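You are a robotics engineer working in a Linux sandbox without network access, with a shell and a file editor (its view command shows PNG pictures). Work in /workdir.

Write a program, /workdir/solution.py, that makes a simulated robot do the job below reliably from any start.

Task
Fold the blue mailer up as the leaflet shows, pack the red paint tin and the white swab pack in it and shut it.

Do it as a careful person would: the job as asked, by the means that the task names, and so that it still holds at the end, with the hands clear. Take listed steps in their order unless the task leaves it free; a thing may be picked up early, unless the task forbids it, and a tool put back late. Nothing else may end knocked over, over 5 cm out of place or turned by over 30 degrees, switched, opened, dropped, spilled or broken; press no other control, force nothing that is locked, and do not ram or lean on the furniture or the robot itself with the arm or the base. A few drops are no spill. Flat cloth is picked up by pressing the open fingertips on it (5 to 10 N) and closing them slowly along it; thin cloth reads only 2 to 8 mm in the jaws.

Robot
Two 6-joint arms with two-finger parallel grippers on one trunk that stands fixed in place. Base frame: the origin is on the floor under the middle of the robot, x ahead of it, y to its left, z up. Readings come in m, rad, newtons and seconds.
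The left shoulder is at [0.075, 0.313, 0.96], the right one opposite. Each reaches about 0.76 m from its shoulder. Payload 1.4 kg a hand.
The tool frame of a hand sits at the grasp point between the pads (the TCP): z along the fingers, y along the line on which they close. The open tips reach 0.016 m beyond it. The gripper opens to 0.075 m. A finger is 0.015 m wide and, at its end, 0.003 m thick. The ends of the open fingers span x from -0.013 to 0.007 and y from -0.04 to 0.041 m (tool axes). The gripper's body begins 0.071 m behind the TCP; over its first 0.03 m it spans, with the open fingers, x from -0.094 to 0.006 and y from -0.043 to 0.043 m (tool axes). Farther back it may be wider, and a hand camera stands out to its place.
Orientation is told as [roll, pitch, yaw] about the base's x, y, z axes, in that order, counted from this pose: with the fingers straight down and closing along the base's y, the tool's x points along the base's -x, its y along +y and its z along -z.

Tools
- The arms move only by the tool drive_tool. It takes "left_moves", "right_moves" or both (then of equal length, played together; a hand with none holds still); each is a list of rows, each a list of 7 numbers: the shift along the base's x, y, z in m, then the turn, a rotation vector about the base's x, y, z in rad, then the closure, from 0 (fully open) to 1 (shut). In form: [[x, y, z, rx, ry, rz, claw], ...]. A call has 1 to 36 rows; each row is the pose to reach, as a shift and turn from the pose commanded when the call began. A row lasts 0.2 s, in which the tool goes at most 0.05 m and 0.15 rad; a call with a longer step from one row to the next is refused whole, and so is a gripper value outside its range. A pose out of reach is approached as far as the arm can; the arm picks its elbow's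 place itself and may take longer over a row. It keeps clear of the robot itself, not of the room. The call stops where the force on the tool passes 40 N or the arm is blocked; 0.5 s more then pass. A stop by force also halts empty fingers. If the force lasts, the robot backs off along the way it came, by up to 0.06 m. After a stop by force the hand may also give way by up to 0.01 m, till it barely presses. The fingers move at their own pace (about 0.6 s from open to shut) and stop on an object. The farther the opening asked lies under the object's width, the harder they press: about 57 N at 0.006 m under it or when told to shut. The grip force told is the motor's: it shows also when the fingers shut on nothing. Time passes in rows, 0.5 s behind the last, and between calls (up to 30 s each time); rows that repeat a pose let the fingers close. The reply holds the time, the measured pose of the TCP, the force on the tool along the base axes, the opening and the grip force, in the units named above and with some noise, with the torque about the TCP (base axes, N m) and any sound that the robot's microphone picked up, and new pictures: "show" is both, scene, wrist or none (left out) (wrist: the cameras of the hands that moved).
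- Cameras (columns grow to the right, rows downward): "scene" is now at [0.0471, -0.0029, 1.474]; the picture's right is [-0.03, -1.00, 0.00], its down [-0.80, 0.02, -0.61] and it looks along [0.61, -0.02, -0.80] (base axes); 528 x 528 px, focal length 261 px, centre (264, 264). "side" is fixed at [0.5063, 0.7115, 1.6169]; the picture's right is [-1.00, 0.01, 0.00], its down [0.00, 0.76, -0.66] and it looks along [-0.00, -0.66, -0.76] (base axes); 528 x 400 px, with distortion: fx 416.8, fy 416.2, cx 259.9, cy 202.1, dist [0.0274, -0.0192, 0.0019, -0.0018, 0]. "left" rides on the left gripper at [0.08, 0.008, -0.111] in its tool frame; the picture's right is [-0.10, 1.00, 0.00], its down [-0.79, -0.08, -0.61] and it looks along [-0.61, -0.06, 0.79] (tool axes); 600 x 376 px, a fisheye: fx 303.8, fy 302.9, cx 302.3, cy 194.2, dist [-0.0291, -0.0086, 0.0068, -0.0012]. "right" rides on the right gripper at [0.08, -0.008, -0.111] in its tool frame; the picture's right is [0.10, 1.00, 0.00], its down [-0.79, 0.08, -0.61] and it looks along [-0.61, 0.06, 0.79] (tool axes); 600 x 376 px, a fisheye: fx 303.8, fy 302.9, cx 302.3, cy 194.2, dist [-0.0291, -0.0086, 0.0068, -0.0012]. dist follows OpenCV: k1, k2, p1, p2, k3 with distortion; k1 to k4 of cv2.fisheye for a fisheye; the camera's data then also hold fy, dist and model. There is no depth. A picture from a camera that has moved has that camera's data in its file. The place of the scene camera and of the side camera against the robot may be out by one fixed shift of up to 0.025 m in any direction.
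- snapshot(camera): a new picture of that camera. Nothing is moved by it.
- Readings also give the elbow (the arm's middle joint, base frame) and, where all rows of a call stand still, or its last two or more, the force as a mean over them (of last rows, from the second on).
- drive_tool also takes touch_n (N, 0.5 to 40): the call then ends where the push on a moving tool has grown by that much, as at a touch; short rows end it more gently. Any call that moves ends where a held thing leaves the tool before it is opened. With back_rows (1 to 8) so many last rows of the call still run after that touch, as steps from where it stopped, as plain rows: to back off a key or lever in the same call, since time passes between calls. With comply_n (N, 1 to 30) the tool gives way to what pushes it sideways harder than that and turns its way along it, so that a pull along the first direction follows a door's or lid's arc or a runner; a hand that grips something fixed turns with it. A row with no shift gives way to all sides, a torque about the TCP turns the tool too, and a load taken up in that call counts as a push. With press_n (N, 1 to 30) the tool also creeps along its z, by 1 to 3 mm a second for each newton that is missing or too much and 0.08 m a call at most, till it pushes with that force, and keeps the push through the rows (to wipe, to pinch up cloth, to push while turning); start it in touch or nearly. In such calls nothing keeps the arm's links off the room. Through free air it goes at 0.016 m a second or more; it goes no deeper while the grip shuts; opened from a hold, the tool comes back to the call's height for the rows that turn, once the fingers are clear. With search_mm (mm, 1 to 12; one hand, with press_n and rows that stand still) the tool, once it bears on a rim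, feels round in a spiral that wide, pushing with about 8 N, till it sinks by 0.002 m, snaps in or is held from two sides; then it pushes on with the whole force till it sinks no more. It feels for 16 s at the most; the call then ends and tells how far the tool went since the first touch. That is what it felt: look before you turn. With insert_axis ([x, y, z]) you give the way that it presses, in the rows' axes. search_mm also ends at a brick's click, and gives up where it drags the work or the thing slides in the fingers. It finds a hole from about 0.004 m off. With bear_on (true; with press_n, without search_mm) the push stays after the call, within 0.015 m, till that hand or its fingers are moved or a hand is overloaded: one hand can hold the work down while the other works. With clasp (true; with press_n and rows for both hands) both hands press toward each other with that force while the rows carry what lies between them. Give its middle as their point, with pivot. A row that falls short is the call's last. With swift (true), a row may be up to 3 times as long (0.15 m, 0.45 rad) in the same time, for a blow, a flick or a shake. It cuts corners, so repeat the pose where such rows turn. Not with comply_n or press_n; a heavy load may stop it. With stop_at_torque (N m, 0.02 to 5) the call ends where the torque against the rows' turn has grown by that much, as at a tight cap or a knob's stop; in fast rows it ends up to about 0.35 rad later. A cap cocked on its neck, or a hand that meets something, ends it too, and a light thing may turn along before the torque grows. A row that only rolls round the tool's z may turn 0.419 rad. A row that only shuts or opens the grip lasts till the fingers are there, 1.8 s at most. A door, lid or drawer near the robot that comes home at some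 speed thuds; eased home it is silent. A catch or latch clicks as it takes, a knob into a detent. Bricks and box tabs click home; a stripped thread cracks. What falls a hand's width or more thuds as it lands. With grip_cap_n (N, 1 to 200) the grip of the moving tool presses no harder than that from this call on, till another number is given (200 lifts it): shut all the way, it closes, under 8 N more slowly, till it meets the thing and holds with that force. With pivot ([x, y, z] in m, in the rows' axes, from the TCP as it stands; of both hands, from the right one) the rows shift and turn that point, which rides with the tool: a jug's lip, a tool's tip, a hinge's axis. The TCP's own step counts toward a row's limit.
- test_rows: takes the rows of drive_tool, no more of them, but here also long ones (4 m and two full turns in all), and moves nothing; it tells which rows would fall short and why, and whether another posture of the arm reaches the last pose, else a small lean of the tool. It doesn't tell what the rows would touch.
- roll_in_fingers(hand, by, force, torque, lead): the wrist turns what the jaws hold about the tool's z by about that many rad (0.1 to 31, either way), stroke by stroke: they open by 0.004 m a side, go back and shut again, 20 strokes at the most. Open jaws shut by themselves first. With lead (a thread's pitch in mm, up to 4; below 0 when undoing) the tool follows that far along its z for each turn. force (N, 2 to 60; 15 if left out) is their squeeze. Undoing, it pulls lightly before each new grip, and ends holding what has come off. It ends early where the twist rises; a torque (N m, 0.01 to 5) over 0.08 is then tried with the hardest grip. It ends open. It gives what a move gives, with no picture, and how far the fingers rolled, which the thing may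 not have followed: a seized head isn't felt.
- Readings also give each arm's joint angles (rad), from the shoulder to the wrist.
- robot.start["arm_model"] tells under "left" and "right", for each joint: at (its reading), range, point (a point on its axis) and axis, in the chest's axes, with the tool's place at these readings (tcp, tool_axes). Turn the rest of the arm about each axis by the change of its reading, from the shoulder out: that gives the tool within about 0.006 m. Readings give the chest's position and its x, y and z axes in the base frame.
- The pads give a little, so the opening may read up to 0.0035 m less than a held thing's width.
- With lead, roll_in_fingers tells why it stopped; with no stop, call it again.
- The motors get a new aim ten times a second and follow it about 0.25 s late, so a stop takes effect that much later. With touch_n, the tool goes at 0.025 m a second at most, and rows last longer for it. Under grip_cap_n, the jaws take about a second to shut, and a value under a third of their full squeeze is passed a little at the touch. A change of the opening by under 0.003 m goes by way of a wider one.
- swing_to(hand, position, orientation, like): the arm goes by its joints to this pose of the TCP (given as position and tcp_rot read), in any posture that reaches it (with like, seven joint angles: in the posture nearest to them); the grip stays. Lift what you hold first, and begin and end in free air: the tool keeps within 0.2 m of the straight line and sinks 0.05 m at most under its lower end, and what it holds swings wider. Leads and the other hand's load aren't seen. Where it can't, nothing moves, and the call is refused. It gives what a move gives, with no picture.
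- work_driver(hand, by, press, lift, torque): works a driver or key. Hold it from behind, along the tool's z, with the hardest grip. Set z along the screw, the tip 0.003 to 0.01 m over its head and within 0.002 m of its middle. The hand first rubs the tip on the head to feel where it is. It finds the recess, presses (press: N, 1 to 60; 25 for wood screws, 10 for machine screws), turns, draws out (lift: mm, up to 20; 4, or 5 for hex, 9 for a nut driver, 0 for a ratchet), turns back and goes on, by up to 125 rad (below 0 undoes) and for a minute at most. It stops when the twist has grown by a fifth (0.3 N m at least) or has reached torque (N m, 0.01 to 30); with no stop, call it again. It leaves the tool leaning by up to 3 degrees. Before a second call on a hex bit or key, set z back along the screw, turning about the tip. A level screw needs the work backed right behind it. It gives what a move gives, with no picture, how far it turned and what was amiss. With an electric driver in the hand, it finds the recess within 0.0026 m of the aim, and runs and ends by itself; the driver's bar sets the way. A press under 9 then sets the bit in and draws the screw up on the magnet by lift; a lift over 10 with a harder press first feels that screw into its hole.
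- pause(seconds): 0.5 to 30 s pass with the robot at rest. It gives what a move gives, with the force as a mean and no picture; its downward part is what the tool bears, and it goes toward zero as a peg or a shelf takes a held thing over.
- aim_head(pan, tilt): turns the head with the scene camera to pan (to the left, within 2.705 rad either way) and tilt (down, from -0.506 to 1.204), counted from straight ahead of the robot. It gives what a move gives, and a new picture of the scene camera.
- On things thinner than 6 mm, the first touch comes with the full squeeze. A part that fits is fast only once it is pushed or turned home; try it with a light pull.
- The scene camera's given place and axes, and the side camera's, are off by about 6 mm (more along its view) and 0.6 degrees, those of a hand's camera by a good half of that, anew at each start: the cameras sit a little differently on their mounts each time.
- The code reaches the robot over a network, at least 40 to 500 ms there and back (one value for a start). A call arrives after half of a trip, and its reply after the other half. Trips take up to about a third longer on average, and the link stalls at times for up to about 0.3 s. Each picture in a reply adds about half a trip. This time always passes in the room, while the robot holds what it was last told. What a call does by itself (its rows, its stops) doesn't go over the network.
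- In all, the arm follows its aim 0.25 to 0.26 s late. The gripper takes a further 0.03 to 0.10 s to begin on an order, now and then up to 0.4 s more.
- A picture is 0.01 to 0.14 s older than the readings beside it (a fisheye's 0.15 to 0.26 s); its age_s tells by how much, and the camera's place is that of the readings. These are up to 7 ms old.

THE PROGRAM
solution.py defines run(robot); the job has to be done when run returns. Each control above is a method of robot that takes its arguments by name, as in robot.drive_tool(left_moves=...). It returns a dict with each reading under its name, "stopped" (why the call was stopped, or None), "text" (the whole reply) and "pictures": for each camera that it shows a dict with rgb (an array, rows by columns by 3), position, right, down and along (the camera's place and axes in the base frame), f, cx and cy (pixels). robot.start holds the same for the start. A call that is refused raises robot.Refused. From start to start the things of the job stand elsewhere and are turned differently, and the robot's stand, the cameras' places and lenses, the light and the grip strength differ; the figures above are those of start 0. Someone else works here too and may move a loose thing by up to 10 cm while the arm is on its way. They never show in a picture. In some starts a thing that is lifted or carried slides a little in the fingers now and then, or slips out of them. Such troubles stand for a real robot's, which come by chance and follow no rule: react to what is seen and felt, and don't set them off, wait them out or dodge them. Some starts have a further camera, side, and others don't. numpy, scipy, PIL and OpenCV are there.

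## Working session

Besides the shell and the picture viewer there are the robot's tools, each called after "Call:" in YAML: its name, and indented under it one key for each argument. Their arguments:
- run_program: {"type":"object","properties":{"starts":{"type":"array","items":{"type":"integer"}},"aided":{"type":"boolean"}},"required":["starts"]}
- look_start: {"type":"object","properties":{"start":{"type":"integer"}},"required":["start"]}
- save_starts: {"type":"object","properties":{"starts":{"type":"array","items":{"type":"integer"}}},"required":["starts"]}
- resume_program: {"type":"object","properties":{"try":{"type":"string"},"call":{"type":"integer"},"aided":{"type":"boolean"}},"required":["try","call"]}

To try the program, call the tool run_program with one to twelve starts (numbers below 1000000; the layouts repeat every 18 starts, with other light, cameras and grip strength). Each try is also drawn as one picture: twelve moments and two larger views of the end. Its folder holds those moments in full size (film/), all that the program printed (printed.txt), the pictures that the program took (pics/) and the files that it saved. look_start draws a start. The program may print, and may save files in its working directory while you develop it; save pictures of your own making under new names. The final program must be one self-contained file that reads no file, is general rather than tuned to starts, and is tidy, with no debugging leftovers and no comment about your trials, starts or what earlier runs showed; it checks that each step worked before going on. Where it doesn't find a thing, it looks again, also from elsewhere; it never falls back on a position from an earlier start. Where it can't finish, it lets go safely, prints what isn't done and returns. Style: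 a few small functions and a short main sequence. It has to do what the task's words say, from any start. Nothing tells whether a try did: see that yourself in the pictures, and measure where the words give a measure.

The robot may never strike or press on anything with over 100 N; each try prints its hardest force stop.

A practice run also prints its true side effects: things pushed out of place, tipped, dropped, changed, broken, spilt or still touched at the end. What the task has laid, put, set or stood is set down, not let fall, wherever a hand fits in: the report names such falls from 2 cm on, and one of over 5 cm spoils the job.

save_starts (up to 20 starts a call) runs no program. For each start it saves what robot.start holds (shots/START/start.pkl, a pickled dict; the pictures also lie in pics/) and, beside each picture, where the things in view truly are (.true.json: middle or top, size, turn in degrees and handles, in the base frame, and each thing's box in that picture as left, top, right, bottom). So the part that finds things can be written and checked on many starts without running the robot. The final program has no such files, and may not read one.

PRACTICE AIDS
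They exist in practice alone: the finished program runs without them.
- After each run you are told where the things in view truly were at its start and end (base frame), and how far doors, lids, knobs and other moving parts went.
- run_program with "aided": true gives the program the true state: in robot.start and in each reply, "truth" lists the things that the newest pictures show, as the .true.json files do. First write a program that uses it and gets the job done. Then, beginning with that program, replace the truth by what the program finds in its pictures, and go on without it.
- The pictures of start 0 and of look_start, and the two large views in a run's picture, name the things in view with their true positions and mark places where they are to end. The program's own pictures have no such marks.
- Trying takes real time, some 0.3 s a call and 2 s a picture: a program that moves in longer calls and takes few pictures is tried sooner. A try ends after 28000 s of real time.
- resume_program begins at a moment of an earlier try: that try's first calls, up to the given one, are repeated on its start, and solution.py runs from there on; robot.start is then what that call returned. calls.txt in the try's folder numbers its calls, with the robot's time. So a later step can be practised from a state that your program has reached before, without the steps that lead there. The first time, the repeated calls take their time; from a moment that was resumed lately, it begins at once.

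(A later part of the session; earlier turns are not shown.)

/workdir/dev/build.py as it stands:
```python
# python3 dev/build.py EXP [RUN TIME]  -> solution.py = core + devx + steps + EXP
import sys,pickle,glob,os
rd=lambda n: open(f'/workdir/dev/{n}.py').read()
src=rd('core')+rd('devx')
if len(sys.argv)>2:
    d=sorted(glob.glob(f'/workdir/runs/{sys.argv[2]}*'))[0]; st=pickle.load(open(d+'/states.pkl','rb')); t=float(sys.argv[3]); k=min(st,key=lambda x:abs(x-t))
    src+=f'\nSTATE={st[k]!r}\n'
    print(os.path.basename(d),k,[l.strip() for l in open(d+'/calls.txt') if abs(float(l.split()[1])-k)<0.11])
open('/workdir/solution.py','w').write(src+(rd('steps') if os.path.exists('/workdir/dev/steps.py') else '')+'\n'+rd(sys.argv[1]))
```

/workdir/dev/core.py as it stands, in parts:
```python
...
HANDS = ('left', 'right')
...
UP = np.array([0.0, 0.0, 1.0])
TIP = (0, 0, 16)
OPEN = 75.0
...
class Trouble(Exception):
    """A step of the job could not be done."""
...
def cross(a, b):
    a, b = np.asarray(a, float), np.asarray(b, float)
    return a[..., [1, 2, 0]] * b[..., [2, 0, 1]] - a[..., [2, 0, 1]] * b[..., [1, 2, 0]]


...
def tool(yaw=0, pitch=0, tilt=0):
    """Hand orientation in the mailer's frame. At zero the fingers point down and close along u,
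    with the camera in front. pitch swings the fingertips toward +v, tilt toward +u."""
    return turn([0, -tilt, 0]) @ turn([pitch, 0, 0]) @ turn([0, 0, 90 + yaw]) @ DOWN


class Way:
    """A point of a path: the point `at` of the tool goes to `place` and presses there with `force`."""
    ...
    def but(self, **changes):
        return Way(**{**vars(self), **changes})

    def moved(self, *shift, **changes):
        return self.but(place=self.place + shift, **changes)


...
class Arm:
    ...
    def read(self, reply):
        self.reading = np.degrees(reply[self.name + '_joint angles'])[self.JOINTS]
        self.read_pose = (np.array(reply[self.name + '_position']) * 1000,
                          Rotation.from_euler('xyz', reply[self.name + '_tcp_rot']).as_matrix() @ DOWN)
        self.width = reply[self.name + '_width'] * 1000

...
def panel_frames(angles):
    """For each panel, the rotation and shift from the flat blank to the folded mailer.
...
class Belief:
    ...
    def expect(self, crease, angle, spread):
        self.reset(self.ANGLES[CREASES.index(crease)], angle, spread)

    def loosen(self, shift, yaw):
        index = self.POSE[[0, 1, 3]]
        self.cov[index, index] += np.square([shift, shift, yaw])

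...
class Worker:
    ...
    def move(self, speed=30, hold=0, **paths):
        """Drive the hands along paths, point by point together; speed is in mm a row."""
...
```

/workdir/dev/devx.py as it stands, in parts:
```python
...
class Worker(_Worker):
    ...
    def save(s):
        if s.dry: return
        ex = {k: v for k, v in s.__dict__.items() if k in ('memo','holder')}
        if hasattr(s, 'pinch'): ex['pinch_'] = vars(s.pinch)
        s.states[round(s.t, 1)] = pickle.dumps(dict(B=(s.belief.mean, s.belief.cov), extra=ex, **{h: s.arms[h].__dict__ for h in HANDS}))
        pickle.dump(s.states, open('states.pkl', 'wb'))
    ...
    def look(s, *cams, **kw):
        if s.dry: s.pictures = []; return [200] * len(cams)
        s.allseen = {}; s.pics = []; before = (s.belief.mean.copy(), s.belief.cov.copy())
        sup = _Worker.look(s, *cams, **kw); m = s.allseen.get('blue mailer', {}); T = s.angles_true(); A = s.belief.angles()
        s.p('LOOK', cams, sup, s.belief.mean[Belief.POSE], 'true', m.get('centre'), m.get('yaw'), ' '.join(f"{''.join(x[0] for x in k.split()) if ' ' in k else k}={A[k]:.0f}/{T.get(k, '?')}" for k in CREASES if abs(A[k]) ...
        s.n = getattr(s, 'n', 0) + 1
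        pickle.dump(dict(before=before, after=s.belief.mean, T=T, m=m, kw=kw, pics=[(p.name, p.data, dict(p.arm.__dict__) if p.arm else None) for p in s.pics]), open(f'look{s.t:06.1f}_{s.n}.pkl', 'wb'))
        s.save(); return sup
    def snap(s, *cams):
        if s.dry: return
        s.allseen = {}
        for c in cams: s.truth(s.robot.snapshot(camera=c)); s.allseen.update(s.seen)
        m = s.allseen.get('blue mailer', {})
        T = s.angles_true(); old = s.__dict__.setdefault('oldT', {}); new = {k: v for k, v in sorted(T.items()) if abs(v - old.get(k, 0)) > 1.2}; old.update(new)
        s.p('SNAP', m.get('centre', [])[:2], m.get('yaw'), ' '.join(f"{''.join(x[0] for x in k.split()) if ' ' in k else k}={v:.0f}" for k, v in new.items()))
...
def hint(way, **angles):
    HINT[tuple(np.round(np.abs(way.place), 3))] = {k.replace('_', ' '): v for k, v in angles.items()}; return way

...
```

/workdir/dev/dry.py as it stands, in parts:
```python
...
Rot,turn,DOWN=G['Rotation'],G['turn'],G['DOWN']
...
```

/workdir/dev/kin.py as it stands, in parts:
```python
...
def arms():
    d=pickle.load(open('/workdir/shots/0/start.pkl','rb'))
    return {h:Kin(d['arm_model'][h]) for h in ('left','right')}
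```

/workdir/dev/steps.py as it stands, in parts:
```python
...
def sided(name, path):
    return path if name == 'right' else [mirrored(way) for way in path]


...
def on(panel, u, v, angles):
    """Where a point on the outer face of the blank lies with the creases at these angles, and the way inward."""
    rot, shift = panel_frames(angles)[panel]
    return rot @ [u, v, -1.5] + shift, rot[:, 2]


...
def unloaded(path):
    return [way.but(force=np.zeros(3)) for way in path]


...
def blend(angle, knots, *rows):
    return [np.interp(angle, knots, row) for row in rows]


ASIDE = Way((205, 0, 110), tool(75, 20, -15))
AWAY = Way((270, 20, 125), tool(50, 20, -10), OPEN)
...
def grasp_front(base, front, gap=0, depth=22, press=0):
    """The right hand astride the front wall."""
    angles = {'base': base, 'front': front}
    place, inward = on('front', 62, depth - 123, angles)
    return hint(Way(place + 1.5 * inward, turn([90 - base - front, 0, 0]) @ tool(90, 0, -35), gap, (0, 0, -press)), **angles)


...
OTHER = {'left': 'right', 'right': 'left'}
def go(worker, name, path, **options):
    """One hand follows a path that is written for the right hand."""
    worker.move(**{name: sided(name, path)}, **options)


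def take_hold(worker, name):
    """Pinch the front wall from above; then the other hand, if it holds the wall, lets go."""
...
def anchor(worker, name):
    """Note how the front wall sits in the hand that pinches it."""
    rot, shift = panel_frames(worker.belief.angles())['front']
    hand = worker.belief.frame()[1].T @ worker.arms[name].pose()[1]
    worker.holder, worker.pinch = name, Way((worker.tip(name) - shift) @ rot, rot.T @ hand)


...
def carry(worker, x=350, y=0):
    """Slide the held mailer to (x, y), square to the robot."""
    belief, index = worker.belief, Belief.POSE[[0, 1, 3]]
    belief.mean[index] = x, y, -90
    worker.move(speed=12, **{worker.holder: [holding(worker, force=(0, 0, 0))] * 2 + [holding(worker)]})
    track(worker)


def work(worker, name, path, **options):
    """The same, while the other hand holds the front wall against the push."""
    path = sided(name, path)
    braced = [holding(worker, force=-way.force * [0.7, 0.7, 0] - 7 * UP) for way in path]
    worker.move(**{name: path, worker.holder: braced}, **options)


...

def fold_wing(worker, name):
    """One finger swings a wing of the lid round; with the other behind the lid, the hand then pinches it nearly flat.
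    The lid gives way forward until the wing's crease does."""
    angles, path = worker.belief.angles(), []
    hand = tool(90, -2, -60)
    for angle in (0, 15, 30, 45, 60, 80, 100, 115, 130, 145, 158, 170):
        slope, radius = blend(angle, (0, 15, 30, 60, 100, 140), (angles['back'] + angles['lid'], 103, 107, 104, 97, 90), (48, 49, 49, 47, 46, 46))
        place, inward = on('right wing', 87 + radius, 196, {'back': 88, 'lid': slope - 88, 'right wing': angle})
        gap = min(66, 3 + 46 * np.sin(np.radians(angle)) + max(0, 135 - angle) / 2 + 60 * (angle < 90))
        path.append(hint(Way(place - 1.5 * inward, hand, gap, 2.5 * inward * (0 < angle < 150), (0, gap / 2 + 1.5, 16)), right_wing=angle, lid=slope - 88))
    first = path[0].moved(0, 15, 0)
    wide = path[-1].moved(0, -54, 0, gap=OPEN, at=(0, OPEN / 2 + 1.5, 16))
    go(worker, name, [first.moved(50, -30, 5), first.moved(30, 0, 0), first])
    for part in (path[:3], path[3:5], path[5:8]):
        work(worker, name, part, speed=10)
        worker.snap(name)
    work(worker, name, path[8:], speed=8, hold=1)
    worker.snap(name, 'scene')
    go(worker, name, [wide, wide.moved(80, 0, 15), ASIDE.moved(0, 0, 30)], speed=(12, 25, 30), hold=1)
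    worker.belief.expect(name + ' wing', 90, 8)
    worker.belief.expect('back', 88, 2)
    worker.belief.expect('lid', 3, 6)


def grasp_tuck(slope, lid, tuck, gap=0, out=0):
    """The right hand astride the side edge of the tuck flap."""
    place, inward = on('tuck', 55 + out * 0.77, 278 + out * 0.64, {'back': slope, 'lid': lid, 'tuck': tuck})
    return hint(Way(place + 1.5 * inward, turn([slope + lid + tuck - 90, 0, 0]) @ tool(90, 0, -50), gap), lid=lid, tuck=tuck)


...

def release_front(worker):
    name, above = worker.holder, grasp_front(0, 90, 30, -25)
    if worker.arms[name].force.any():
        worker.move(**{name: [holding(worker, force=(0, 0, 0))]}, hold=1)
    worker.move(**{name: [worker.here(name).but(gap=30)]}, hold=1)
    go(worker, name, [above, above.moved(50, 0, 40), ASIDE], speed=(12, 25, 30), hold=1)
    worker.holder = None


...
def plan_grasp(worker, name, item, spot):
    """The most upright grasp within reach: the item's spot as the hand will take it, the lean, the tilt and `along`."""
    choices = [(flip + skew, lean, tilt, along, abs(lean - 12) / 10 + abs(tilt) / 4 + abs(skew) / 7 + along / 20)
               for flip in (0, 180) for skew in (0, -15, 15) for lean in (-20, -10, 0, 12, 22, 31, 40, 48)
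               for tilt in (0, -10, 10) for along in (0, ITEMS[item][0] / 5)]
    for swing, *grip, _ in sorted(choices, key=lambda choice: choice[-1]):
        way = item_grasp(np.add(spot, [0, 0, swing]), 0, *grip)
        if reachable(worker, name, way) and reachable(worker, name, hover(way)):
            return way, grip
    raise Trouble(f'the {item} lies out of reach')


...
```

View /workdir/pics/a.png

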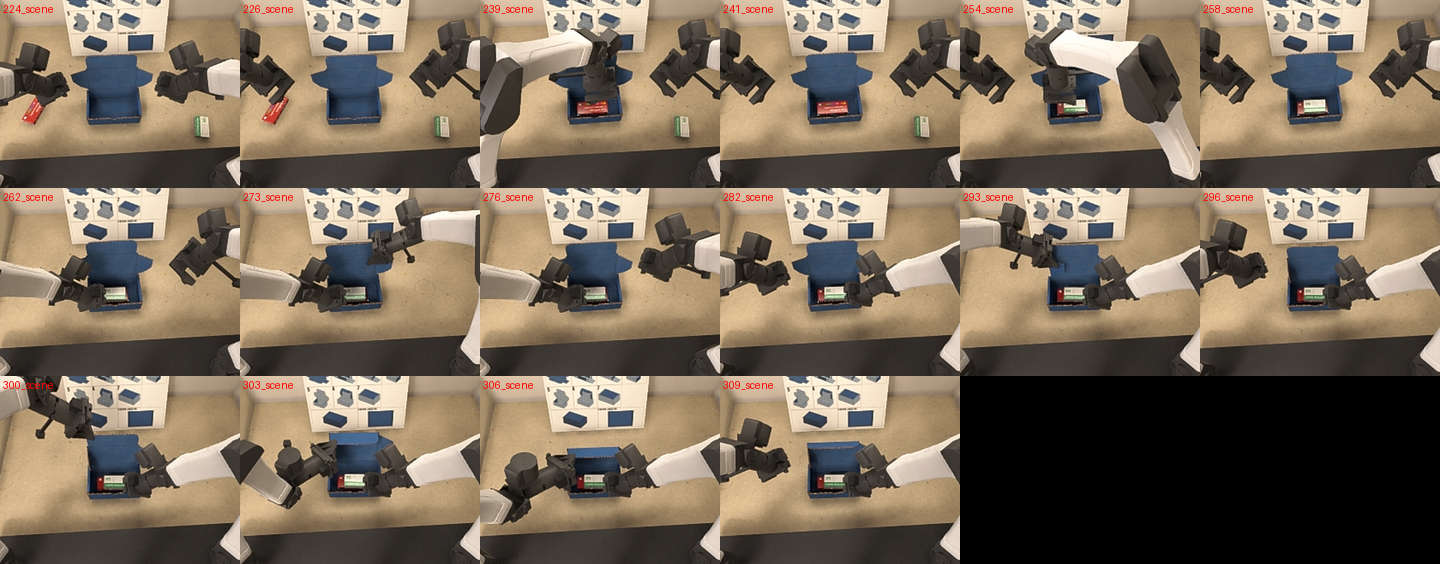

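```bash
cd /workdir
python3 - <<'E'
s=open('/workdir/dev/steps.py').read()
s=s.replace("abs(lean - 12) / 10","abs(lean - 22) / 10")
s=s.replace("def fold_wing(worker, name):","def fold_wing(worker, name, stiff):")
s=s.replace("""        slope, radius = blend(angle, (0, 15, 30, 60, 100, 140), (angles['back'] + angles['lid'], 103, 107, 104, 97, 90), (48, 49, 49, 47, 46, 46))
""","""        slopes = (103, 107, 104, 97, 90) if stiff else (90, 93, 94, 93, 90)
        slope, radius = blend(angle, (0, 15, 30, 60, 100, 140), (angles['back'] + angles['lid'], *slopes), (45, 46, 46, 45, 45, 46))
""")
old=s[s.index('def grasp_tuck'):s.index('def release_front')]
new='''def grasp_tuck(slope, lid, tuck, gap=0, out=0, press=0):
    """The right hand astride the side edge of the tuck flap; `press` is its push along the lid."""
    angles = {'back': slope, 'lid': lid, 'tuck': tuck}
    place, inward = on('tuck', 55 + out * 0.9, 278 + out * 0.4, angles)
    hand = turn([slope + lid + tuck - 90, 0, 0]) @ tool(90, 0, -TT)
    return hint(Way(place + 1.5 * inward, hand, gap, -press * panel_frames(angles)['lid'][0][:, 1]), lid=lid, tuck=tuck)

TT = globals().get('TT', 68)

def fold_tuck(worker, name, peak=112):
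    """Pinch the tuck flap and bend it over; then, with the other hand out of the way, bend the lid forward by it."""
    slope = worker.belief.angles()['back']
    lid = worker.belief.angles()['lid']
    go(worker, name, [grasp_tuck(slope, lid, 0, 60, 45).moved(70, -20, -40)] + [grasp_tuck(slope, lid, 0, 60, out) for out in (45, 0)], speed=(30, 25, 12))
    go(worker, name, [grasp_tuck(slope, lid, 0)], hold=2)
    if worker.arms[name].width < 1.5:
        raise Trouble('the tuck flap is not in the fingers')
    work(worker, name, [grasp_tuck(slope, -angle * 0.29, angle) for angle in np.linspace(15, peak, 7)], speed=10, hold=1)
    worker.snap(name, 'scene')
    work(worker, name, [grasp_tuck(slope, lid, tuck) for lid, tuck in ((-22, 90), (-10, 70), (0, 62))], speed=12)
    release_front(worker)
    go(worker, OTHER[name], [AWAY])
    go(worker, name, [grasp_tuck(88, lid, 62, press=5) for lid in (0, 15, 30, 45, 58)], speed=10, hold=1)
    worker.snap(name, 'scene')
    go(worker, name, [grasp_tuck(88, lid, 60) for lid in (45, 30)], speed=10, hold=1)
    clear = grasp_tuck(88, 30, 60, 24, 55)
    go(worker, name, [grasp_tuck(88, 30, 60, 24), clear, clear.moved(70, 0, 0), AWAY], speed=(8, 15, 30), hold=1)
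    worker.belief.expect('lid', 28, 8)
    worker.belief.expect('tuck', 59, 8)


def cap(lid, tuck, pitch, gap=None, down=0):
    """The open right hand over the lid's front edge: one fingertip on the tuck flap, the other on the lid."""
    angles, hand = {'back': 87, 'lid': lid, 'tuck': tuck}, tool(90, pitch, -20)
    front, (edge, inward) = on('tuck', 15, 279, angles)[0], on('lid', 15, 239, angles)
    gap = gap or min(OPEN, (edge - front) @ inward / min(-hand[:, 1] @ inward, -1e-3))
    return hint(Way(front - down * UP, hand, gap, at=(0, gap / 2, 16)), lid=lid, tuck=tuck)


def shut_lid(worker, name):
    """Press the lid forward by its tuck flap, squeeze the flap in behind the front wall and push the lid home."""
    angles = worker.belief.angles()
    lid, tuck = angles['lid'], angles['tuck']
    path = [cap(lid + share * (55 - lid), tuck + share * (72 - tuck), 10 * share, OPEN) for share in (0, 0.33, 0.67, 1)]
    go(worker, name, [path[0].moved(110, 0, 40), path[0].moved(0, 0, 30), *path], speed=(30, 25, 10))
    worker.snap(name, 'scene', 'side')
    for part in ([cap(56, 85, 14), cap(57, 100, 18)], [cap(58, 114, 20)], [cap(64, 113, 22), cap(70, 110, 24)]):
        go(worker, name, part, speed=5)
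        worker.snap(name, 'scene', 'side')
    path = []
    for lid, pitch in ((72, 22), (78, 16), (85, 10), (93, 5)):
        place = on('lid', 15, 204, {'back': 87, 'lid': lid})[0]
        path.append(hint(Way(place, tool(90, pitch, -20), OPEN, at=(0, -OPEN / 2, 16)), lid=lid, tuck=95))
    go(worker, name, path[:2], speed=5)
    worker.snap(name, 'scene', 'side')
    go(worker, name, path[2:] + [path[-1].but(force=(0, 0, -5))], speed=5, hold=2)
    worker.snap(name, 'scene', 'side')
    go(worker, name, [path[-1], path[-1].moved(0, 0, 60), AWAY], speed=(5, 15, 30), hold=1)
    worker.belief.expect('lid', 88, 8)
    worker.belief.expect('tuck', 90, 3)


'''
s=s.replace(old,new)
open('/workdir/dev/steps.py','w').write(s)
E
cat > dev/e29.py <<'E'
def run(robot):
    w=Worker(robot); B=w.belief
    if w.dry:
        for k,a in {'back':86,'front':88,'left front ear':90,'left back ear':90,'right front ear':90,'right back ear':90,'right wing':12}.items(): B.expect(k,a,1)
        for n in HANDS:
            for k,a in {' outer':90,' top':82,' inner':97}.items(): B.expect(n+k,a,3)
        w.move(right=[ASIDE], left=sided('left',[grasp_front(0,88)])); anchor(w,'left')
    fold_wing(w,'right',False); w.look('right','scene')
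    take_hold(w,'right'); B.loosen(3,2); w.look('left','scene'); anchor(w,'right'); carry(w,380)
    fold_wing(w,'left',True); w.look('left','scene')
    fold_tuck(w,'left'); B.loosen(8,3); w.look('left','right','scene',rough=True); w.snap('side')
    shut_lid(w,'right'); B.loosen(5,2); w.look('left','right','scene',rough=True); w.snap('side')
E
python3 dev/build.py e29 062 468.4; for tt in 50 68 78; do python3 dev/dry.py 10 c x=380 TT=$tt | cut -c1-190 | awk '/tuck.: [0-9]|MISS/' | grep -v "^leg.*} \[l tip/tuck -[0-9]*\] \[l finger/tuck -[0-9]*\]$"; echo; done
```

```text
062_start10 468.4 ['217 468.4 s drive_tool']
leg 59 {'l': [-55, 88, 170], 'r': [62, -62, 43]} {'lid': -32, 'tuck': 112} [l tip/tuck -8] [l finger/tuck -9] [l finger/left wing -10]
leg 71 {'l': [-55, -32, 168]} {'lid': 30, 'tuck': 62} [l joint3 3] [l tip/tuck -8] [l finger/tuck -9] [l plate -32]
leg 72 {'l': [-55, -55, 140]} {'lid': 45, 'tuck': 62} [l joint3 3] [l tip/tuck -8] [l plate -57] [l finger/tuck -9]
leg 73 {'l': [-55, -69, 112]} {'lid': 58, 'tuck': 62} [l joint3 3] [l tip/tuck -10] [l plate -61] [l finger/tuck -9] [l body/table -22]
t=69 L -55,-67,104 e 0,0,0 F 0,0,0 w3 MISS 31
leg 74 {'l': [-55, -55, 142]} {'lid': 45, 'tuck': 60} [l joint3 3] [l tip/tuck -12] [l finger/tuck -9] [l plate -58]
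leg 75 {'l': [-55, -32, 169]} {'lid': 30, 'tuck': 60} [l joint3 3] [l tip/tuck -9] [l finger/tuck -9] [l plate -33]
t=72 L -58,-36,168 e 0,0,0 F 0,0,0 w3 MISS 19
leg 76 {'l': [-55, -32, 169]} {'lid': 30, 'tuck': 60} [l joint3 3] [l tip/tuck -13] [l plate -33]
leg 77 {'l': [-104, -54, 170]} {'lid': 30, 'tuck': 60} [l plate -55]
t=78.4 L -270,20,125 e 0,0,0 F 0,0,0 w75 MISS 18

leg 59 {'l': [-55, 88, 170], 'r': [62, -62, 43]} {'lid': -32, 'tuck': 112} [l tip/tuck -8] [l finger/tuck -9] [l finger/left wing -13]
leg 70 {'l': [-55, -2, 189]} {'lid': 15, 'tuck': 62} [l joint3 5] [l tip/tuck -8] [l finger/tuck -9]
leg 71 {'l': [-55, -32, 168]} {'lid': 30, 'tuck': 62} [l joint3 3] [l tip/tuck -8] [l finger/tuck -9]
leg 72 {'l': [-55, -55, 140]} {'lid': 45, 'tuck': 62} [l joint3 3] [l tip/tuck -8] [l finger/tuck -9] [l plate -6]
leg 73 {'l': [-55, -69, 112]} {'lid': 58, 'tuck': 62} [l joint3 3] [l tip/tuck -8] [l finger/tuck -9] [l plate -14] [l body/table 3]
t=69 L -54,-69,107 e 0,0,0 F 0,0,0 w3 MISS 25
leg 74 {'l': [-55, -55, 142]} {'lid': 45, 'tuck': 60} [l joint3 3] [l tip/tuck -10] [l finger/tuck -9] [l plate -6]
leg 75 {'l': [-55, -32, 169]} {'lid': 30, 'tuck': 60} [l joint3 3] [l tip/tuck -8] [l finger/tuck -9]
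t=72 L -55,-32,167 e 0,0,0 F 0,0,0 w3 MISS 15
leg 76 {'l': [-55, -32, 169]} {'lid': 30, 'tuck': 60} [l joint3 3] [l tip/tuck -13] [l finger/tuck -13]
leg 77 {'l': [-104, -54, 170]} {'lid': 30, 'tuck': 60} [l joint3 3] [l plate -2]
t=78.4 L -270,20,125 e 0,0,0 F 0,0,0 w75 MISS 9

leg 59 {'l': [-55, 88, 170], 'r': [62, -62, 43]} {'lid': -32, 'tuck': 112} [l tip/tuck -8] [l finger/tuck -9] [l finger/left wing -13]
leg 70 {'l': [-55, -2, 189]} {'lid': 15, 'tuck': 62} [l joint3 3] [l tip/tuck -8] [l finger/tuck -9]
leg 71 {'l': [-55, -32, 168]} {'lid': 30, 'tuck': 62} [l joint3 3] [l tip/tuck -8] [l finger/tuck -9]
leg 72 {'l': [-55, -55, 140]} {'lid': 45, 'tuck': 62} [l joint3 3] [l tip/tuck -8] [l finger/tuck -9]
leg 73 {'l': [-55, -69, 112]} {'lid': 58, 'tuck': 62} [l joint3 3] [l tip/tuck -8] [l finger/tuck -9]
t=69 L -54,-68,109 e 0,0,0 F 0,0,0 w3 MISS 23
leg 74 {'l': [-55, -55, 142]} {'lid': 45, 'tuck': 60} [l joint3 3] [l tip/tuck -9] [l finger/tuck -9]
leg 75 {'l': [-55, -32, 169]} {'lid': 30, 'tuck': 60} [l joint3 3] [l tip/tuck -8] [l finger/tuck -9]
t=71.6 L -55,-32,168 e 0,0,0 F 0,0,0 w3 MISS 11
leg 76 {'l': [-55, -32, 169]} {'lid': 30, 'tuck': 60} [l joint3 3] [l tip/tuck -13] [l finger/tuck -7]
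leg 77 {'l': [-104, -54, 170]} {'lid': 30, 'tuck': 60} [l joint3 3]
t=78 L -270,20,125 e 0,0,0 F 0,0,0 w75 MISS 5
```

```bash
cd /workdir; python3 - <<'E'
s=open('/workdir/dev/steps.py').read()
old=s[s.index("    go(worker, name, [grasp_tuck(88, lid, 62, press=5)"):s.index('def cap(')]
new='''    go(worker, name, [grasp_tuck(88, lid, min(60, 68 - lid), press=6) for lid in (0, 12, 24, 36, 48)], speed=10, hold=1)
    worker.snap(name, 'scene', 'side')
    go(worker, name, [grasp_tuck(88, lid, 72 - lid) for lid in (36, 24, 14)], speed=10, hold=1)
    clear = grasp_tuck(88, 14, 56, 24, 55)
    go(worker, name, [grasp_tuck(88, 14, 56, 24), clear, clear.moved(70, 0, 0), AWAY], speed=(8, 15, 30), hold=1)
    worker.belief.expect('lid', 14, 8)
    worker.belief.expect('tuck', 55, 8)


def on_lid(lid, along, pitch):
    """The open right hand over the lid's front edge, its rear fingertip on the lid."""
    place = on('lid', 15, along, {'back': 87, 'lid': lid})[0]
    return hint(Way(place, tool(90, pitch, -20), OPEN, at=(0, -OPEN / 2, 16)), lid=lid)


'''
s=s.replace(old,new).replace("get('TT', 68)","get('TT', 50)").replace("278 + out * 0.4","278 + out * 0.64").replace("55 + out * 0.9","55 + out * 0.77")
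old=s[s.index("    angles = worker.belief.angles()\n    lid, tuck ="):s.index("    worker.snap(name, 'scene', 'side')\n    for part in ([cap")]
new='''    angles = worker.belief.angles()
    path = [on_lid(lid, 220, 0) for lid in np.linspace(angles['back'] + angles['lid'] - 92, 55, 6)]
    go(worker, name, [path[0].moved(120, 0, 70), path[0].moved(0, 5, 60), *path], speed=(30, 25, 12))
    worker.snap(name, 'scene', 'side')
    go(worker, name, [cap(55, 68, 8, OPEN)], speed=6)
'''
s=s.replace(old,new)
old=s[s.index("    path = []\n    for lid, pitch in ((72, 22)"):s.index("    go(worker, name, path[:2], speed=5)")]
s=s.replace(old,"    path = [on_lid(lid, 204, pitch) for lid, pitch in ((72, 22), (78, 16), (85, 10), (93, 5))]\n")
open('/workdir/dev/steps.py','w').write(s)
E
python3 dev/build.py e29 062 468.4; python3 dev/dry.py 10 c x=380 v | cut -c1-190 | tail -42 | grep -v "^leg.*} \[l tip/tuck -[0-9]*\] \[l finger/tuck -[0-9]*\]$"
```

```text
062_start10 468.4 ['217 468.4 s drive_tool']
t=50 L -55,59,220 e 0,0,0 F 0,0,0 w3
leg 59 {'l': [-55, 88, 170], 'r': [62, -62, 43]} {'lid': -32, 'tuck': 112} [l tip/tuck -8] [l finger/tuck -9] [l finger/left wing -10]
t=53.8 L -55,88,170 e 0,0,0 F 0,0,0 w3 R e 0,0,0
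t=55.8 L -55,31,201 e 0,0,0 F 0,0,0 w3 R e 0,0,0
t=57.4 R 62,-62,43 e 0,0,0 F 0,0,0 w3
t=58.6 R 62,-62,43 e 0,0,0 F 0,0,0 w30
t=62 R 205,0,110 e 0,0,0 F 0,0,0 w3
t=63.6 R 270,20,125 e 0,0,0 F 0,0,0 w75
leg 73 {'l': [-55, -57, 162]} {'lid': 48, 'tuck': 20} [l tip/tuck -8] [l finger/tuck -9] [l plate 8]
t=67.6 L -55,-57,162 e 0,0,0 F 0,0,0 w3 MISS 1
leg 74 {'l': [-55, -40, 175]} {'lid': 36, 'tuck': 36} [l tip/tuck -8] [l finger/tuck -9] [l plate 13]
t=70.4 L -55,1,192 e 0,0,0 F 0,0,0 w3
t=75.8 L -270,20,125 e 0,0,0 F 0,0,0 w75 MISS 1
t=82.2 R 15,-12,127 e 0,0,0 F 0,0,0 w75
t=84 R 15,-64,119 e 0,0,0 F 0,0,0 w75
t=86 R 15,-50,99 e 0,0,0 F 0,0,0 w52
t=87.2 R 15,-41,93 e 0,0,0 F 0,0,0 w48
t=89.2 R 15,-47,71 e 0,0,0 F 0,0,0 w56
leg 95 {'r': [15, -12, 96]} {'lid': 72} [r tip/tuck -13]
leg 96 {'r': [15, -14, 89]} {'lid': 78} [r tip/tuck -5]
t=91.6 R 15,-15,89 e 0,0,0 F 0,0,0 w75
t=94.2 R 15,-18,68 e 0,0,0 F 0,0,0 w75
leg 101 {'r': [15, -18, 128]} {} [r tip/lid -11] [r finger/lid -13] [r finger/tuck -13]
leg 102 {'r': [270, 20, 125]} {} [r finger/tuck -13]
t=98.4 R 270,20,125 e 0,0,0 F 0,0,0 w75
```

```bash
cd /workdir; sed -i 's/((72, 22), (78, 16), (85, 10), (93, 5))/((71, 15), (78, 12), (85, 8), (93, 5))/' dev/steps.py; python3 dev/build.py e29 062 468.4
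```

```text
062_start10 468.4 ['217 468.4 s drive_tool']
```

Call:
resume_program:
  try: "062_start10"
  call: 217
  aided: true

```text
start 10: the program ran to its end; ended at 618 s after 86 calls; force stops 0; side effects: none; picture: runs/063_start10/film.png
truly, at the start (base frame, m): blue mailer middle [0.344, -0.004, 0.741], turned -76.0 degrees; red paint tin middle [0.382, 0.308, 0.749], turned 156.0 degrees; blue mailer inside top [0.348, -0.003, 0.743], turned -76.0 degrees; white swab pack middle [0.27, -0.332, 0.75], turned -10.0 degrees; blue mailer right wall top middle [0.385, -0.166, 0.741], turned to 0.0 degrees (shut 90.0, open 0.0); blue mailer right inner wall middle [0.394, -0.2, 0.741], turned to 0.0 degrees (shut 90.0, open 0.0); blue mailer right outer wall middle [0.376, -0.131, 0.741], turned to -0.0 degrees (shut 90.0, open 0.0); blue mailer right front ear middle [0.287, -0.144, 0.741], turned to -0.0 degrees (shut 90.0, open 0.0); blue mailer right back ear middle [0.461, -0.1, 0.741], turned to 0.0 degrees (shut 90.0, open 0.0); blue mailer left front ear middle [0.227, 0.091, 0.741], turned to -0.0 degrees (shut 90.0, open 0.0); blue mailer left outer wall middle [0.312, 0.123, 0.741], turned to -0.0 degrees (shut 90.0, open 0.0); blue mailer left wall top middle [0.303, 0.157, 0.741], turned to 0.0 degrees (shut 90.0, open 0.0); blue mailer front wall middle [0.256, -0.027, 0.741], turned to 0.0 degrees (shut 90.0, open 0.0); blue mailer left inner wall middle [0.294, 0.192, 0.741], turned to 0.0 degrees (shut 90.0, open 0.0); blue mailer left back ear middle [0.402, 0.135, 0.741], turned to 0.0 degrees (shut 90.0, open 0.0); blue mailer back wall middle [0.433, 0.018, 0.741], turned to -0.0 degrees (shut 90.0, open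 0.0)
truly, at the end (base frame, m): blue mailer middle [0.335, -0.013, 0.741], turned -90.0 degrees; red paint tin middle [0.337, -0.006, 0.752], turned 88.0 degrees; blue mailer inside top [0.339, -0.013, 0.743], turned -90.0 degrees; white swab pack middle [0.335, -0.014, 0.772], turned 87.0 degrees; blue mailer right lid wing middle [0.356, -0.099, 0.857], turned to 92.0 degrees (shut 90.0, open 0.0); blue mailer right wall top middle [0.335, -0.108, 0.807], turned to 80.9 degrees (shut 90.0, open 0.0); blue mailer left lid wing middle [0.356, 0.072, 0.857], turned to 93.8 degrees (shut 90.0, open 0.0); blue mailer right outer wall middle [0.335, -0.112, 0.774], turned to 89.6 degrees (shut 90.0, open 0.0); blue mailer left wall top middle [0.336, 0.082, 0.807], turned to 78.4 degrees (shut 90.0, open 0.0); blue mailer right inner wall middle [0.335, -0.105, 0.776], turned to 98.4 degrees (shut 90.0, open 0.0); blue mailer right front ear middle [0.299, -0.108, 0.775], turned to 89.5 degrees (shut 90.0, open 0.0); blue mailer left outer wall middle [0.336, 0.085, 0.774], turned to 89.7 degrees (shut 90.0, open 0.0); blue mailer left inner wall middle [0.336, 0.078, 0.776], turned to 100.9 degrees (shut 90.0, open 0.0); blue mailer left front ear middle [0.3, 0.082, 0.775], turned to 89.5 degrees (shut 90.0, open 0.0); blue mailer lid middle [0.379, -0.013, 0.862], turned to 12.8 degrees (shut 90.0, open 0.0); blue mailer tuck flap middle [0.338, -0.013, 0.928], turned to 54.9 degrees (shut 90.0, open 0.0)
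truly, parts that move: blue mailer right wall top turns from 90 (shut) to 0 (open) degrees: 0 at the start, 0 to 81.5 on the way, 80.9 at the end; blue mailer right inner wall turns from 90 (shut) to 0 (open) degrees: 0 at the start, 0 to 98.4 on the way, 98.4 at the end; blue mailer right outer wall turns from 90 (shut) to 0 (open) degrees: -0 at the start, -0 to 89.6 on the way, 89.6 at the end; blue mailer right front ear turns from 90 (shut) to 0 (open) degrees: -0 at the start, -0 to 89.5 on the way, 89.5 at the end; blue mailer right back ear turns from 90 (shut) to 0 (open) degrees: 0 at the start, 0 to 89.8 on the way, 89.6 at the end; blue mailer left front ear turns from 90 (shut) to 0 (open) degrees: -0 at the start, -0 to 89.5 on the way, 89.5 at the end; blue mailer left outer wall turns from 90 (shut) to 0 (open) degrees: -0 at the start, -0 to 89.7 on the way, 89.7 at the end; blue mailer left wall top turns from 90 (shut) to 0 (open) degrees: 0 at the start, 0 to 79.6 on the way, 78.4 at the end
```

```bash
cd /workdir; cat $(ls -d runs/* | tail -1)/out.txt | cut -c1-170; python3 dev/mon.py last 5 0.65 side@: 
```

```text
t=472.1 R 133,84,133 e 1,-1,-5 F -1,-7,1 w66
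t=474.4 R 127,34,134 e -1,-4,-3 F -2,-6,0 w66 L e 1,1,0
SNAP [0.371, -0.003] -89.0 back=86 front=86 lfe=90 li=100 lo=90 lt=80 lid=5 rbe=90 ri=98 ro=90 rt=82 rw=42
t=477.0 R 111,19,134 e -1,0,-2 F -3,-5,0 w66 L e 2,1,1
SNAP [0.371, -0.003] -89.0 rw=66
t=480.0 R 73,22,136 e 2,5,-1 F -3,-2,0 w55 L e 2,1,1
SNAP [0.372, -0.003] -89.0 lid=1 rw=112
t=483.6 R 52,57,137 e 9,7,-1 F -3,2,-1 w10 L e 1,2,0
SNAP [0.373, -0.002] -88.0 lbe=90 lid=3 rw=169
t=489.1 R 207,1,140 e 3,1,0 F 1,-2,0 w0
LOOK ('right', 'scene') [72, 216] [380.2   0.4 741.1 -89.7] true [0.373, -0.002, 0.741] -88.0 front=87/85.4 back=87/86.2 lfe=77/89.5 lbe=92/? lo=89/89.6 lt=82/79.5 li=97/
t=494.6 R 65,-62,42 e 3,-1,-1 F 0,-1,-1 w30 L e 2,3,2
t=496.4 R 65,-58,41 e 3,2,-2 F 0,-1,-2 w2
t=498.0 L -59,-62,45 e 1,3,2 F 1,2,-2 w30
t=501.6 L -207,-2,108 e -2,-1,-2 F -1,-2,-1 w0
LOOK ('left', 'scene') [66, 269] [382.5  -3.3 741.  -88.9] true [0.374, -0.005, 0.743] -90.0 front=88/86.0 back=87/86.2 lfe=77/89.5 lbe=92/? lo=89/89.6 lt=82/79.5 li=97/?
t=505.7 R 63,-61,41 e 2,1,-1 F -2,2,-13 w2
TRACK [381.8  -2.1 741.  -90. ]
t=509.1 L -132,83,134 e 0,0,-4 F 1,-5,0 w66
t=511.8 L -127,20,130 e 2,-1,0 F 2,-4,0 w65 R e 1,1,-1
SNAP [0.372, -0.004] -91.0 back=91 lw=32 rfe=90 rw=94
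t=514.3 L -110,6,128 e 2,-1,0 F 1,-2,0 w65 R e 0,-1,-1
SNAP [0.372, -0.004] -91.0 lw=62 lid=8
t=517.2 L -70,17,134 e 1,3,-1 F 3,-1,2 w54 R e 0,-1,-1
SNAP [0.372, -0.004] -91.0 lw=117 lid=-1
t=520.6 L -46,49,137 e -4,-1,-1 F 2,4,-1 w11 R e 2,0,-2
SNAP [0.373, -0.005] -91.0 lw=168 lid=-3
t=526.1 L -205,0,141 e 0,0,1 F 0,-3,0 w0
LOOK ('left', 'scene') [87, 232] [380.   -2.5 740.9 -90.3] true [0.373, -0.004, 0.741] -91.0 front=88/85.5 back=88/90.6 lid=3/-1.2 lfe=77/? lbe=92/? lw=96/94.1 lo=89/89.7
t=532.5 L -55,60,220 e 0,1,0 F 0,0,-2 w60
t=534.5 L -55,59,218 e 0,-1,-2 F 1,1,-1 w2
t=538.7 L -53,85,178 e 2,-3,8 F 1,3,-5 w2 R e 1,5,-1
SNAP [0.377, -0.006] -92.0 back=83 front=84 lw=94 lid=-18 tuck=104
t=542.5 L -55,32,202 e 0,0,1 F -1,-3,0 w2 R e 2,5,-1
t=544.3 R 62,-60,40 e 1,2,-1 F 0,-1,3 w2
t=545.7 R 63,-63,39 e 3,-1,-3 F 1,0,2 w30
t=549.5 R 208,-1,108 e 3,-1,-2 F 0,0,0 w0
t=551.3 R 273,19,123 e 3,-1,-3 F 0,3,0 w75
t=555.6 L -58,-42,184 e -3,15,23 F -1,-2,-2 w2 MISS 3
SNAP [0.368, 0.001] -87.0 back=91 li=101 lid=28 tuck=39
t=560.7 L -54,1,195 e 1,0,2 F 0,2,0 w2 MISS 1
t=566.4 L -271,19,124 e -1,-1,-1 F 0,1,0 w75 MISS 2
LOOK ('left', 'right', 'scene') [132, 131, 335] [378.1  -5.9 741.  -90.8] true [0.372, -0.008, 0.741] -92.0 front=88/? back=89/? lid=13/9.6 tuck=55/56.8 lfe=78/89.5 lbe=9
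SNAP [0.372, -0.008] -92.0 lid=10 tuck=57
t=579.0 R 14,5,139 e -1,17,12 F 1,-6,-4 w75
SNAP [0.358, -0.007] -95.0 lid=28
t=583.1 R 13,-57,122 e -2,7,3 F 2,-5,0 w75
SNAP [0.355, -0.007] -95.0 lid=18
t=587.5 R 12,-39,108 e -3,10,10 F 1,-1,-3 w52
SNAP [0.344, -0.005] -97.0 tuck=63
t=591.5 R 12,-32,109 e -3,9,15 F -1,2,-9 w49
SNAP [0.344, -0.004] -98.0 lid=16 tuck=68
t=596.3 R 12,-34,84 e -3,13,12 F 1,-1,-6 w55
SNAP [0.346, -0.004] -99.0 lid=22 tuck=93
t=601.4 R 12,3,109 e -2,17,20 F -5,2,-6 w75
SNAP [0.333, 0.0] -96.0 lid=20 tuck=82
t=606.5 R 13,22,108 e -2,39,40 F -4,1,-18 w75
SNAP [0.336, 0.0] -96.0 base=16 lid=34 tuck=86
t=612.8 R 275,19,122 e 5,-1,-3 F 0,2,0 w75
LOOK ('left', 'right', 'scene') [176, 177, 212] [342.6 -11.6 741.2 -89.6] true [0.335, -0.013, 0.741] -90.0 front=88/? back=93/91.1 lid=85/12.8 tuck=89/54.9 lfe=78/89.5 l
SNAP [0.335, -0.013] -90.0 base=0 lid=13 rw=92 tuck=55
```

View /workdir/pics/a.png

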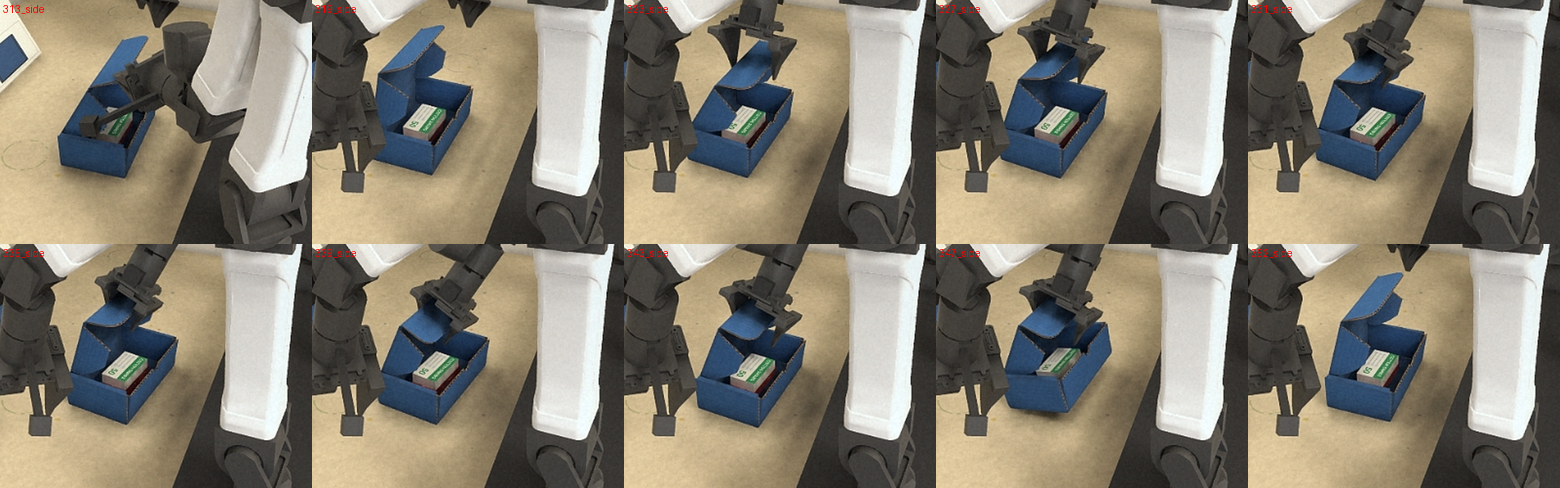

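```bash
cd /workdir; python3 dev/mon.py last 1 1 list | tr ' ' '\n' | tail -32 | tr '\n' ' '; python3 - <<'E'
from PIL import Image
import glob
d=sorted(glob.glob('runs/*'))[-1]+'/pics/'
W=Image.new('RGB',(1600,1000))
S=sorted(glob.glob(d+'*side.png'))
for i,k in enumerate((2,3,9)):
    W.paste(Image.open(S[k]).crop((170,120,330,280)).resize((533,533),Image.LANCZOS),(533*i,0))
L=sorted(glob.glob(d+'*left.png')); R=sorted(glob.glob(d+'*right.png'))
W.paste(Image.open(L[-2]).rotate(180).crop((100,60,500,376)).resize((533,421),Image.LANCZOS),(0,533))
for i,k in enumerate((-9,-8)): W.paste(Image.open(R[k]).rotate(180).crop((100,60,500,376)).resize((533,421),Image.LANCZOS),(533*(i+1),533))
W.save('pics/a.png')
E
```

```text
311_left 312_scene 313_side 316_left 317_right 318_scene 319_side 321_right 322_scene 323_side 325_right 326_scene 327_side 329_right 330_scene 331_side 333_right 334_scene 335_side 337_right 338_scene 339_side 341_right 342_scene 343_side 345_right 346_scene 347_side 349_left 350_right 351_scene 352_side 
```

View /workdir/pics/a.png

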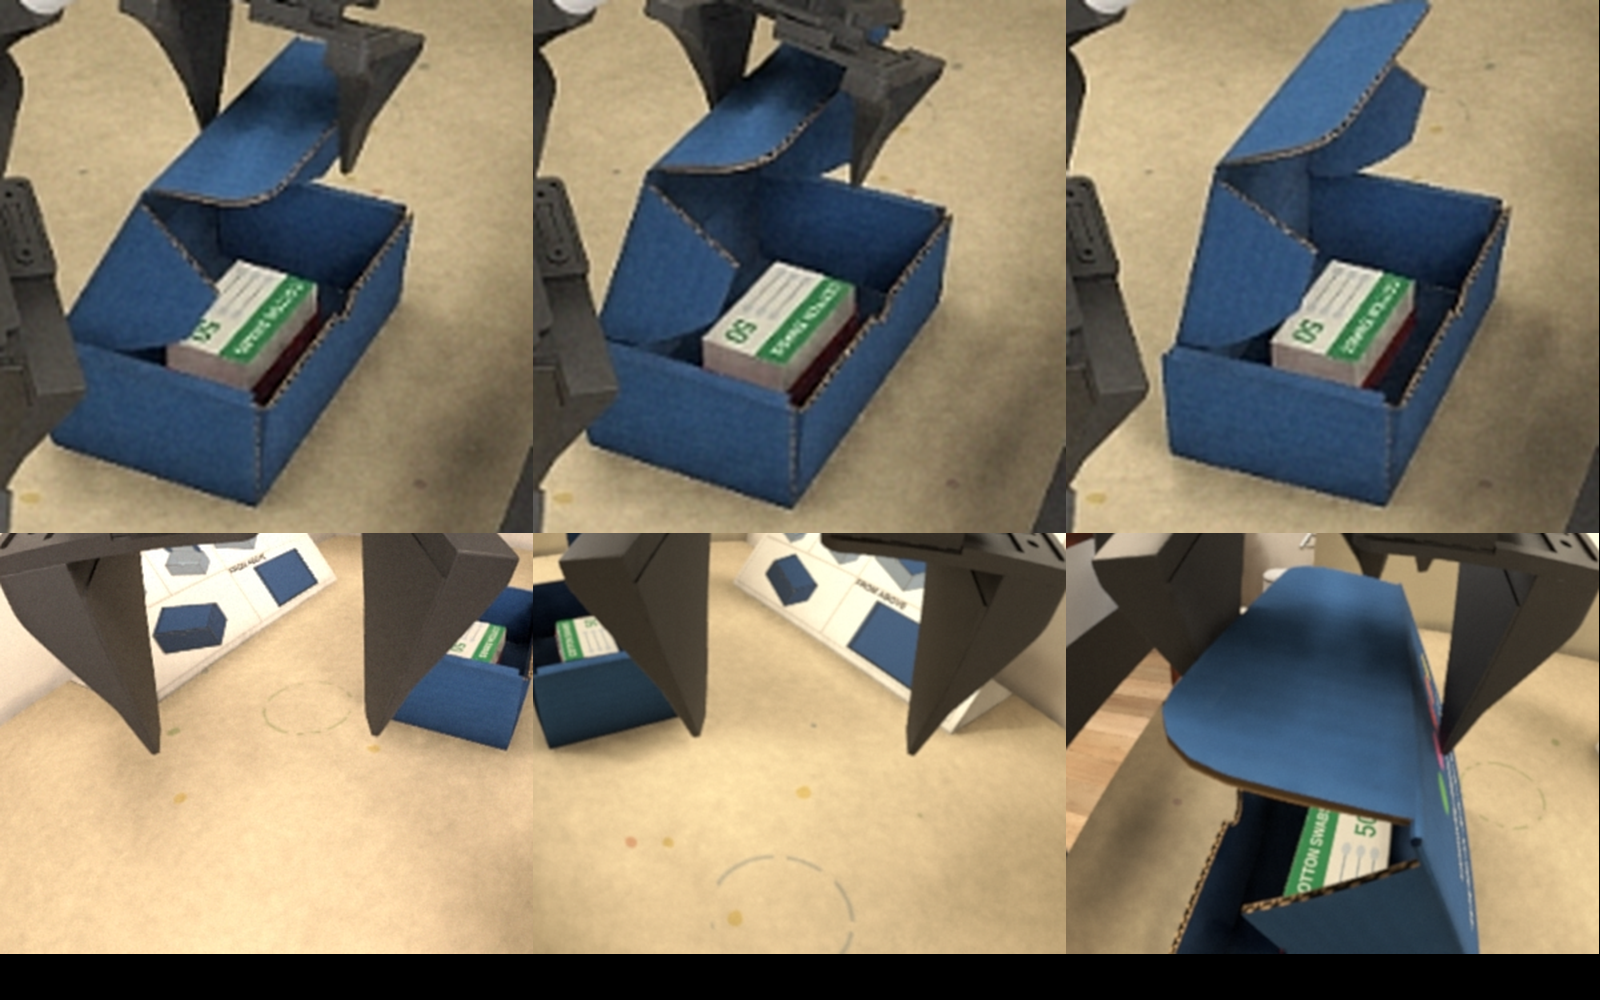

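```bash
cd /workdir
python3 - <<'E'
s=open('/workdir/dev/steps.py').read()
s=s.replace('''    return hint(Way(place + 1.5 * inward, hand, gap, -press * panel_frames(angles)['lid'][0][:, 1]), lid=lid, tuck=tuck)''',
'''    edge = on('tuck', 55 + out * 0.77, 239 + out * 0.64, angles)[0]
    return hint(Way(edge + 1.5 * inward, hand, gap, -press * UP, TIP + (edge - place) @ hand), lid=lid, tuck=tuck)''').replace("`press` is its push along the lid","`press` bears down on the lid's edge")
s=s.replace('''    go(worker, OTHER[name], [AWAY])
    go(worker, name, [grasp_tuck(88, lid, min(60, 68 - lid), press=6) for lid in (0, 12, 24, 36, 48)], speed=10, hold=1)
''','''    crease_lid(worker, name)


def crease_lid(worker, name):
    go(worker, name, [grasp_tuck(90, lid, min(58, 66 - lid), press=press)
                      for lid, press in ((0, 6), (12, 12), (24, 13), (36, 12), (48, 9))], speed=10, hold=1)
''')
s=s.replace("clear.moved(70, 0, 0), AWAY], speed=(8, 15, 30)","clear.moved(70, 0, 0), ASIDE], speed=(8, 15, 30)")
s=s.replace("(36, 24, 14)]","(36, 24, 18)]").replace("88, 14, 56","88, 18, 54").replace("expect('lid', 14, 8)","expect('lid', 18, 8)")
s=s.replace('''def on_lid(lid, along, pitch):''','''def on_lid(lid, along, pitch, push=0, drag=0):''')
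s=s.replace('''    place = on('lid', 15, along, {'back': 87, 'lid': lid})[0]
    return hint(Way(place, tool(90, pitch, -20), OPEN, at=(0, -OPEN / 2, 16)), lid=lid)''','''    place, inward = on('lid', 8, along, {'back': 90, 'lid': lid})
    force = push * inward + drag * cross([1, 0, 0], inward)
    return hint(Way(place, tool(90, pitch, -20), OPEN, force, (0, -OPEN / 2, 16)), lid=lid)''')
s=s.replace("{'back': 87, 'lid': lid, 'tuck': tuck}","{'back': 90, 'lid': lid, 'tuck': tuck}").replace("on('tuck', 15, 279, angles)[0], on('lid', 15, 239, angles)","on('tuck', 8, 279, angles)[0], on('lid', 8, 239, angles)")
old=s[s.index("    path = [on_lid(lid, 220, 0) for lid"):s.index("    go(worker, name, [cap(55, 68")]
new='''    first = on_lid(angles['back'] + angles['lid'] - 93, 222, 0)
    go(worker, name, [first.moved(120, 0, 70), first.moved(0, 5, 60), first], speed=(30, 25, 12))
    go(worker, name, [on_lid(lid, 220, 0, push, drag) for lid, push, drag in ((30, 2, 3), (40, 3, 4), (50, 4, 3), (65, 4, 1), (78, 3, 0))], speed=10, hold=1)
    worker.snap(name, 'scene', 'side')
    go(worker, name, [on_lid(65, 220, 0, 1), on_lid(53, 220, 0, 1)], speed=10, hold=1)
    worker.belief.expect('back', 89, 3)
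    worker.belief.expect('lid', 54, 4)
    worker.belief.loosen(6, 3)
    worker.look(*HANDS, 'scene', rough=True)
'''
s=s.replace(old,new)
s=s.replace('''    go(worker, name, [cap(55, 68, 8, OPEN)], speed=6)
''','''    tuck_in(worker, name)


def tuck_in(worker, name):
    go(worker, name, [cap(53, 68, 8, OPEN)], speed=6)
''')
s=s.replace("([cap(56, 85, 14), cap(57, 100, 18)], [cap(58, 114, 20)], [cap(64, 113, 22), cap(70, 110, 24)])","([cap(53, 85, 14), cap(54, 100, 18), cap(55, 114, 20)], [cap(61, 113, 22), cap(67, 110, 24)])")
s=s.replace("on_lid(lid, 204, pitch) for lid, pitch in ((71, 15), (78, 12), (85, 8), (93, 5))","on_lid(lid, 204, pitch, push) for lid, pitch, push in ((68, 15, 1), (75, 12, 2), (82, 8, 2), (90, 5, 2))")
s=s.replace("[path[-1], path[-1].moved(0, 0, 60), AWAY]","unloaded([path[-1], path[-1].moved(0, 0, 60), ASIDE])")
open('/workdir/dev/steps.py','w').write(s)
E
cat > dev/e30.py <<'E'
def run(robot):
    w=Worker(robot); B=w.belief
    crease_lid(w,'left'); B.loosen(8,3); w.look('left','right','scene',rough=True); w.snap('side')
    go(w,'left',[ASIDE.moved(40,0,0)])
    shut_lid(w,'right'); B.loosen(5,2); w.look('left','right','scene',rough=True); w.snap('side')
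E
python3 - <<'E'
import numpy as np
print(np.cross([1,0,0],[0,-1,0]))
E
python3 dev/build.py e30 063 551.3
```

```text
[ 0  0 -1]
063_start10 551.3 ['260 551.3 s drive_tool']
```

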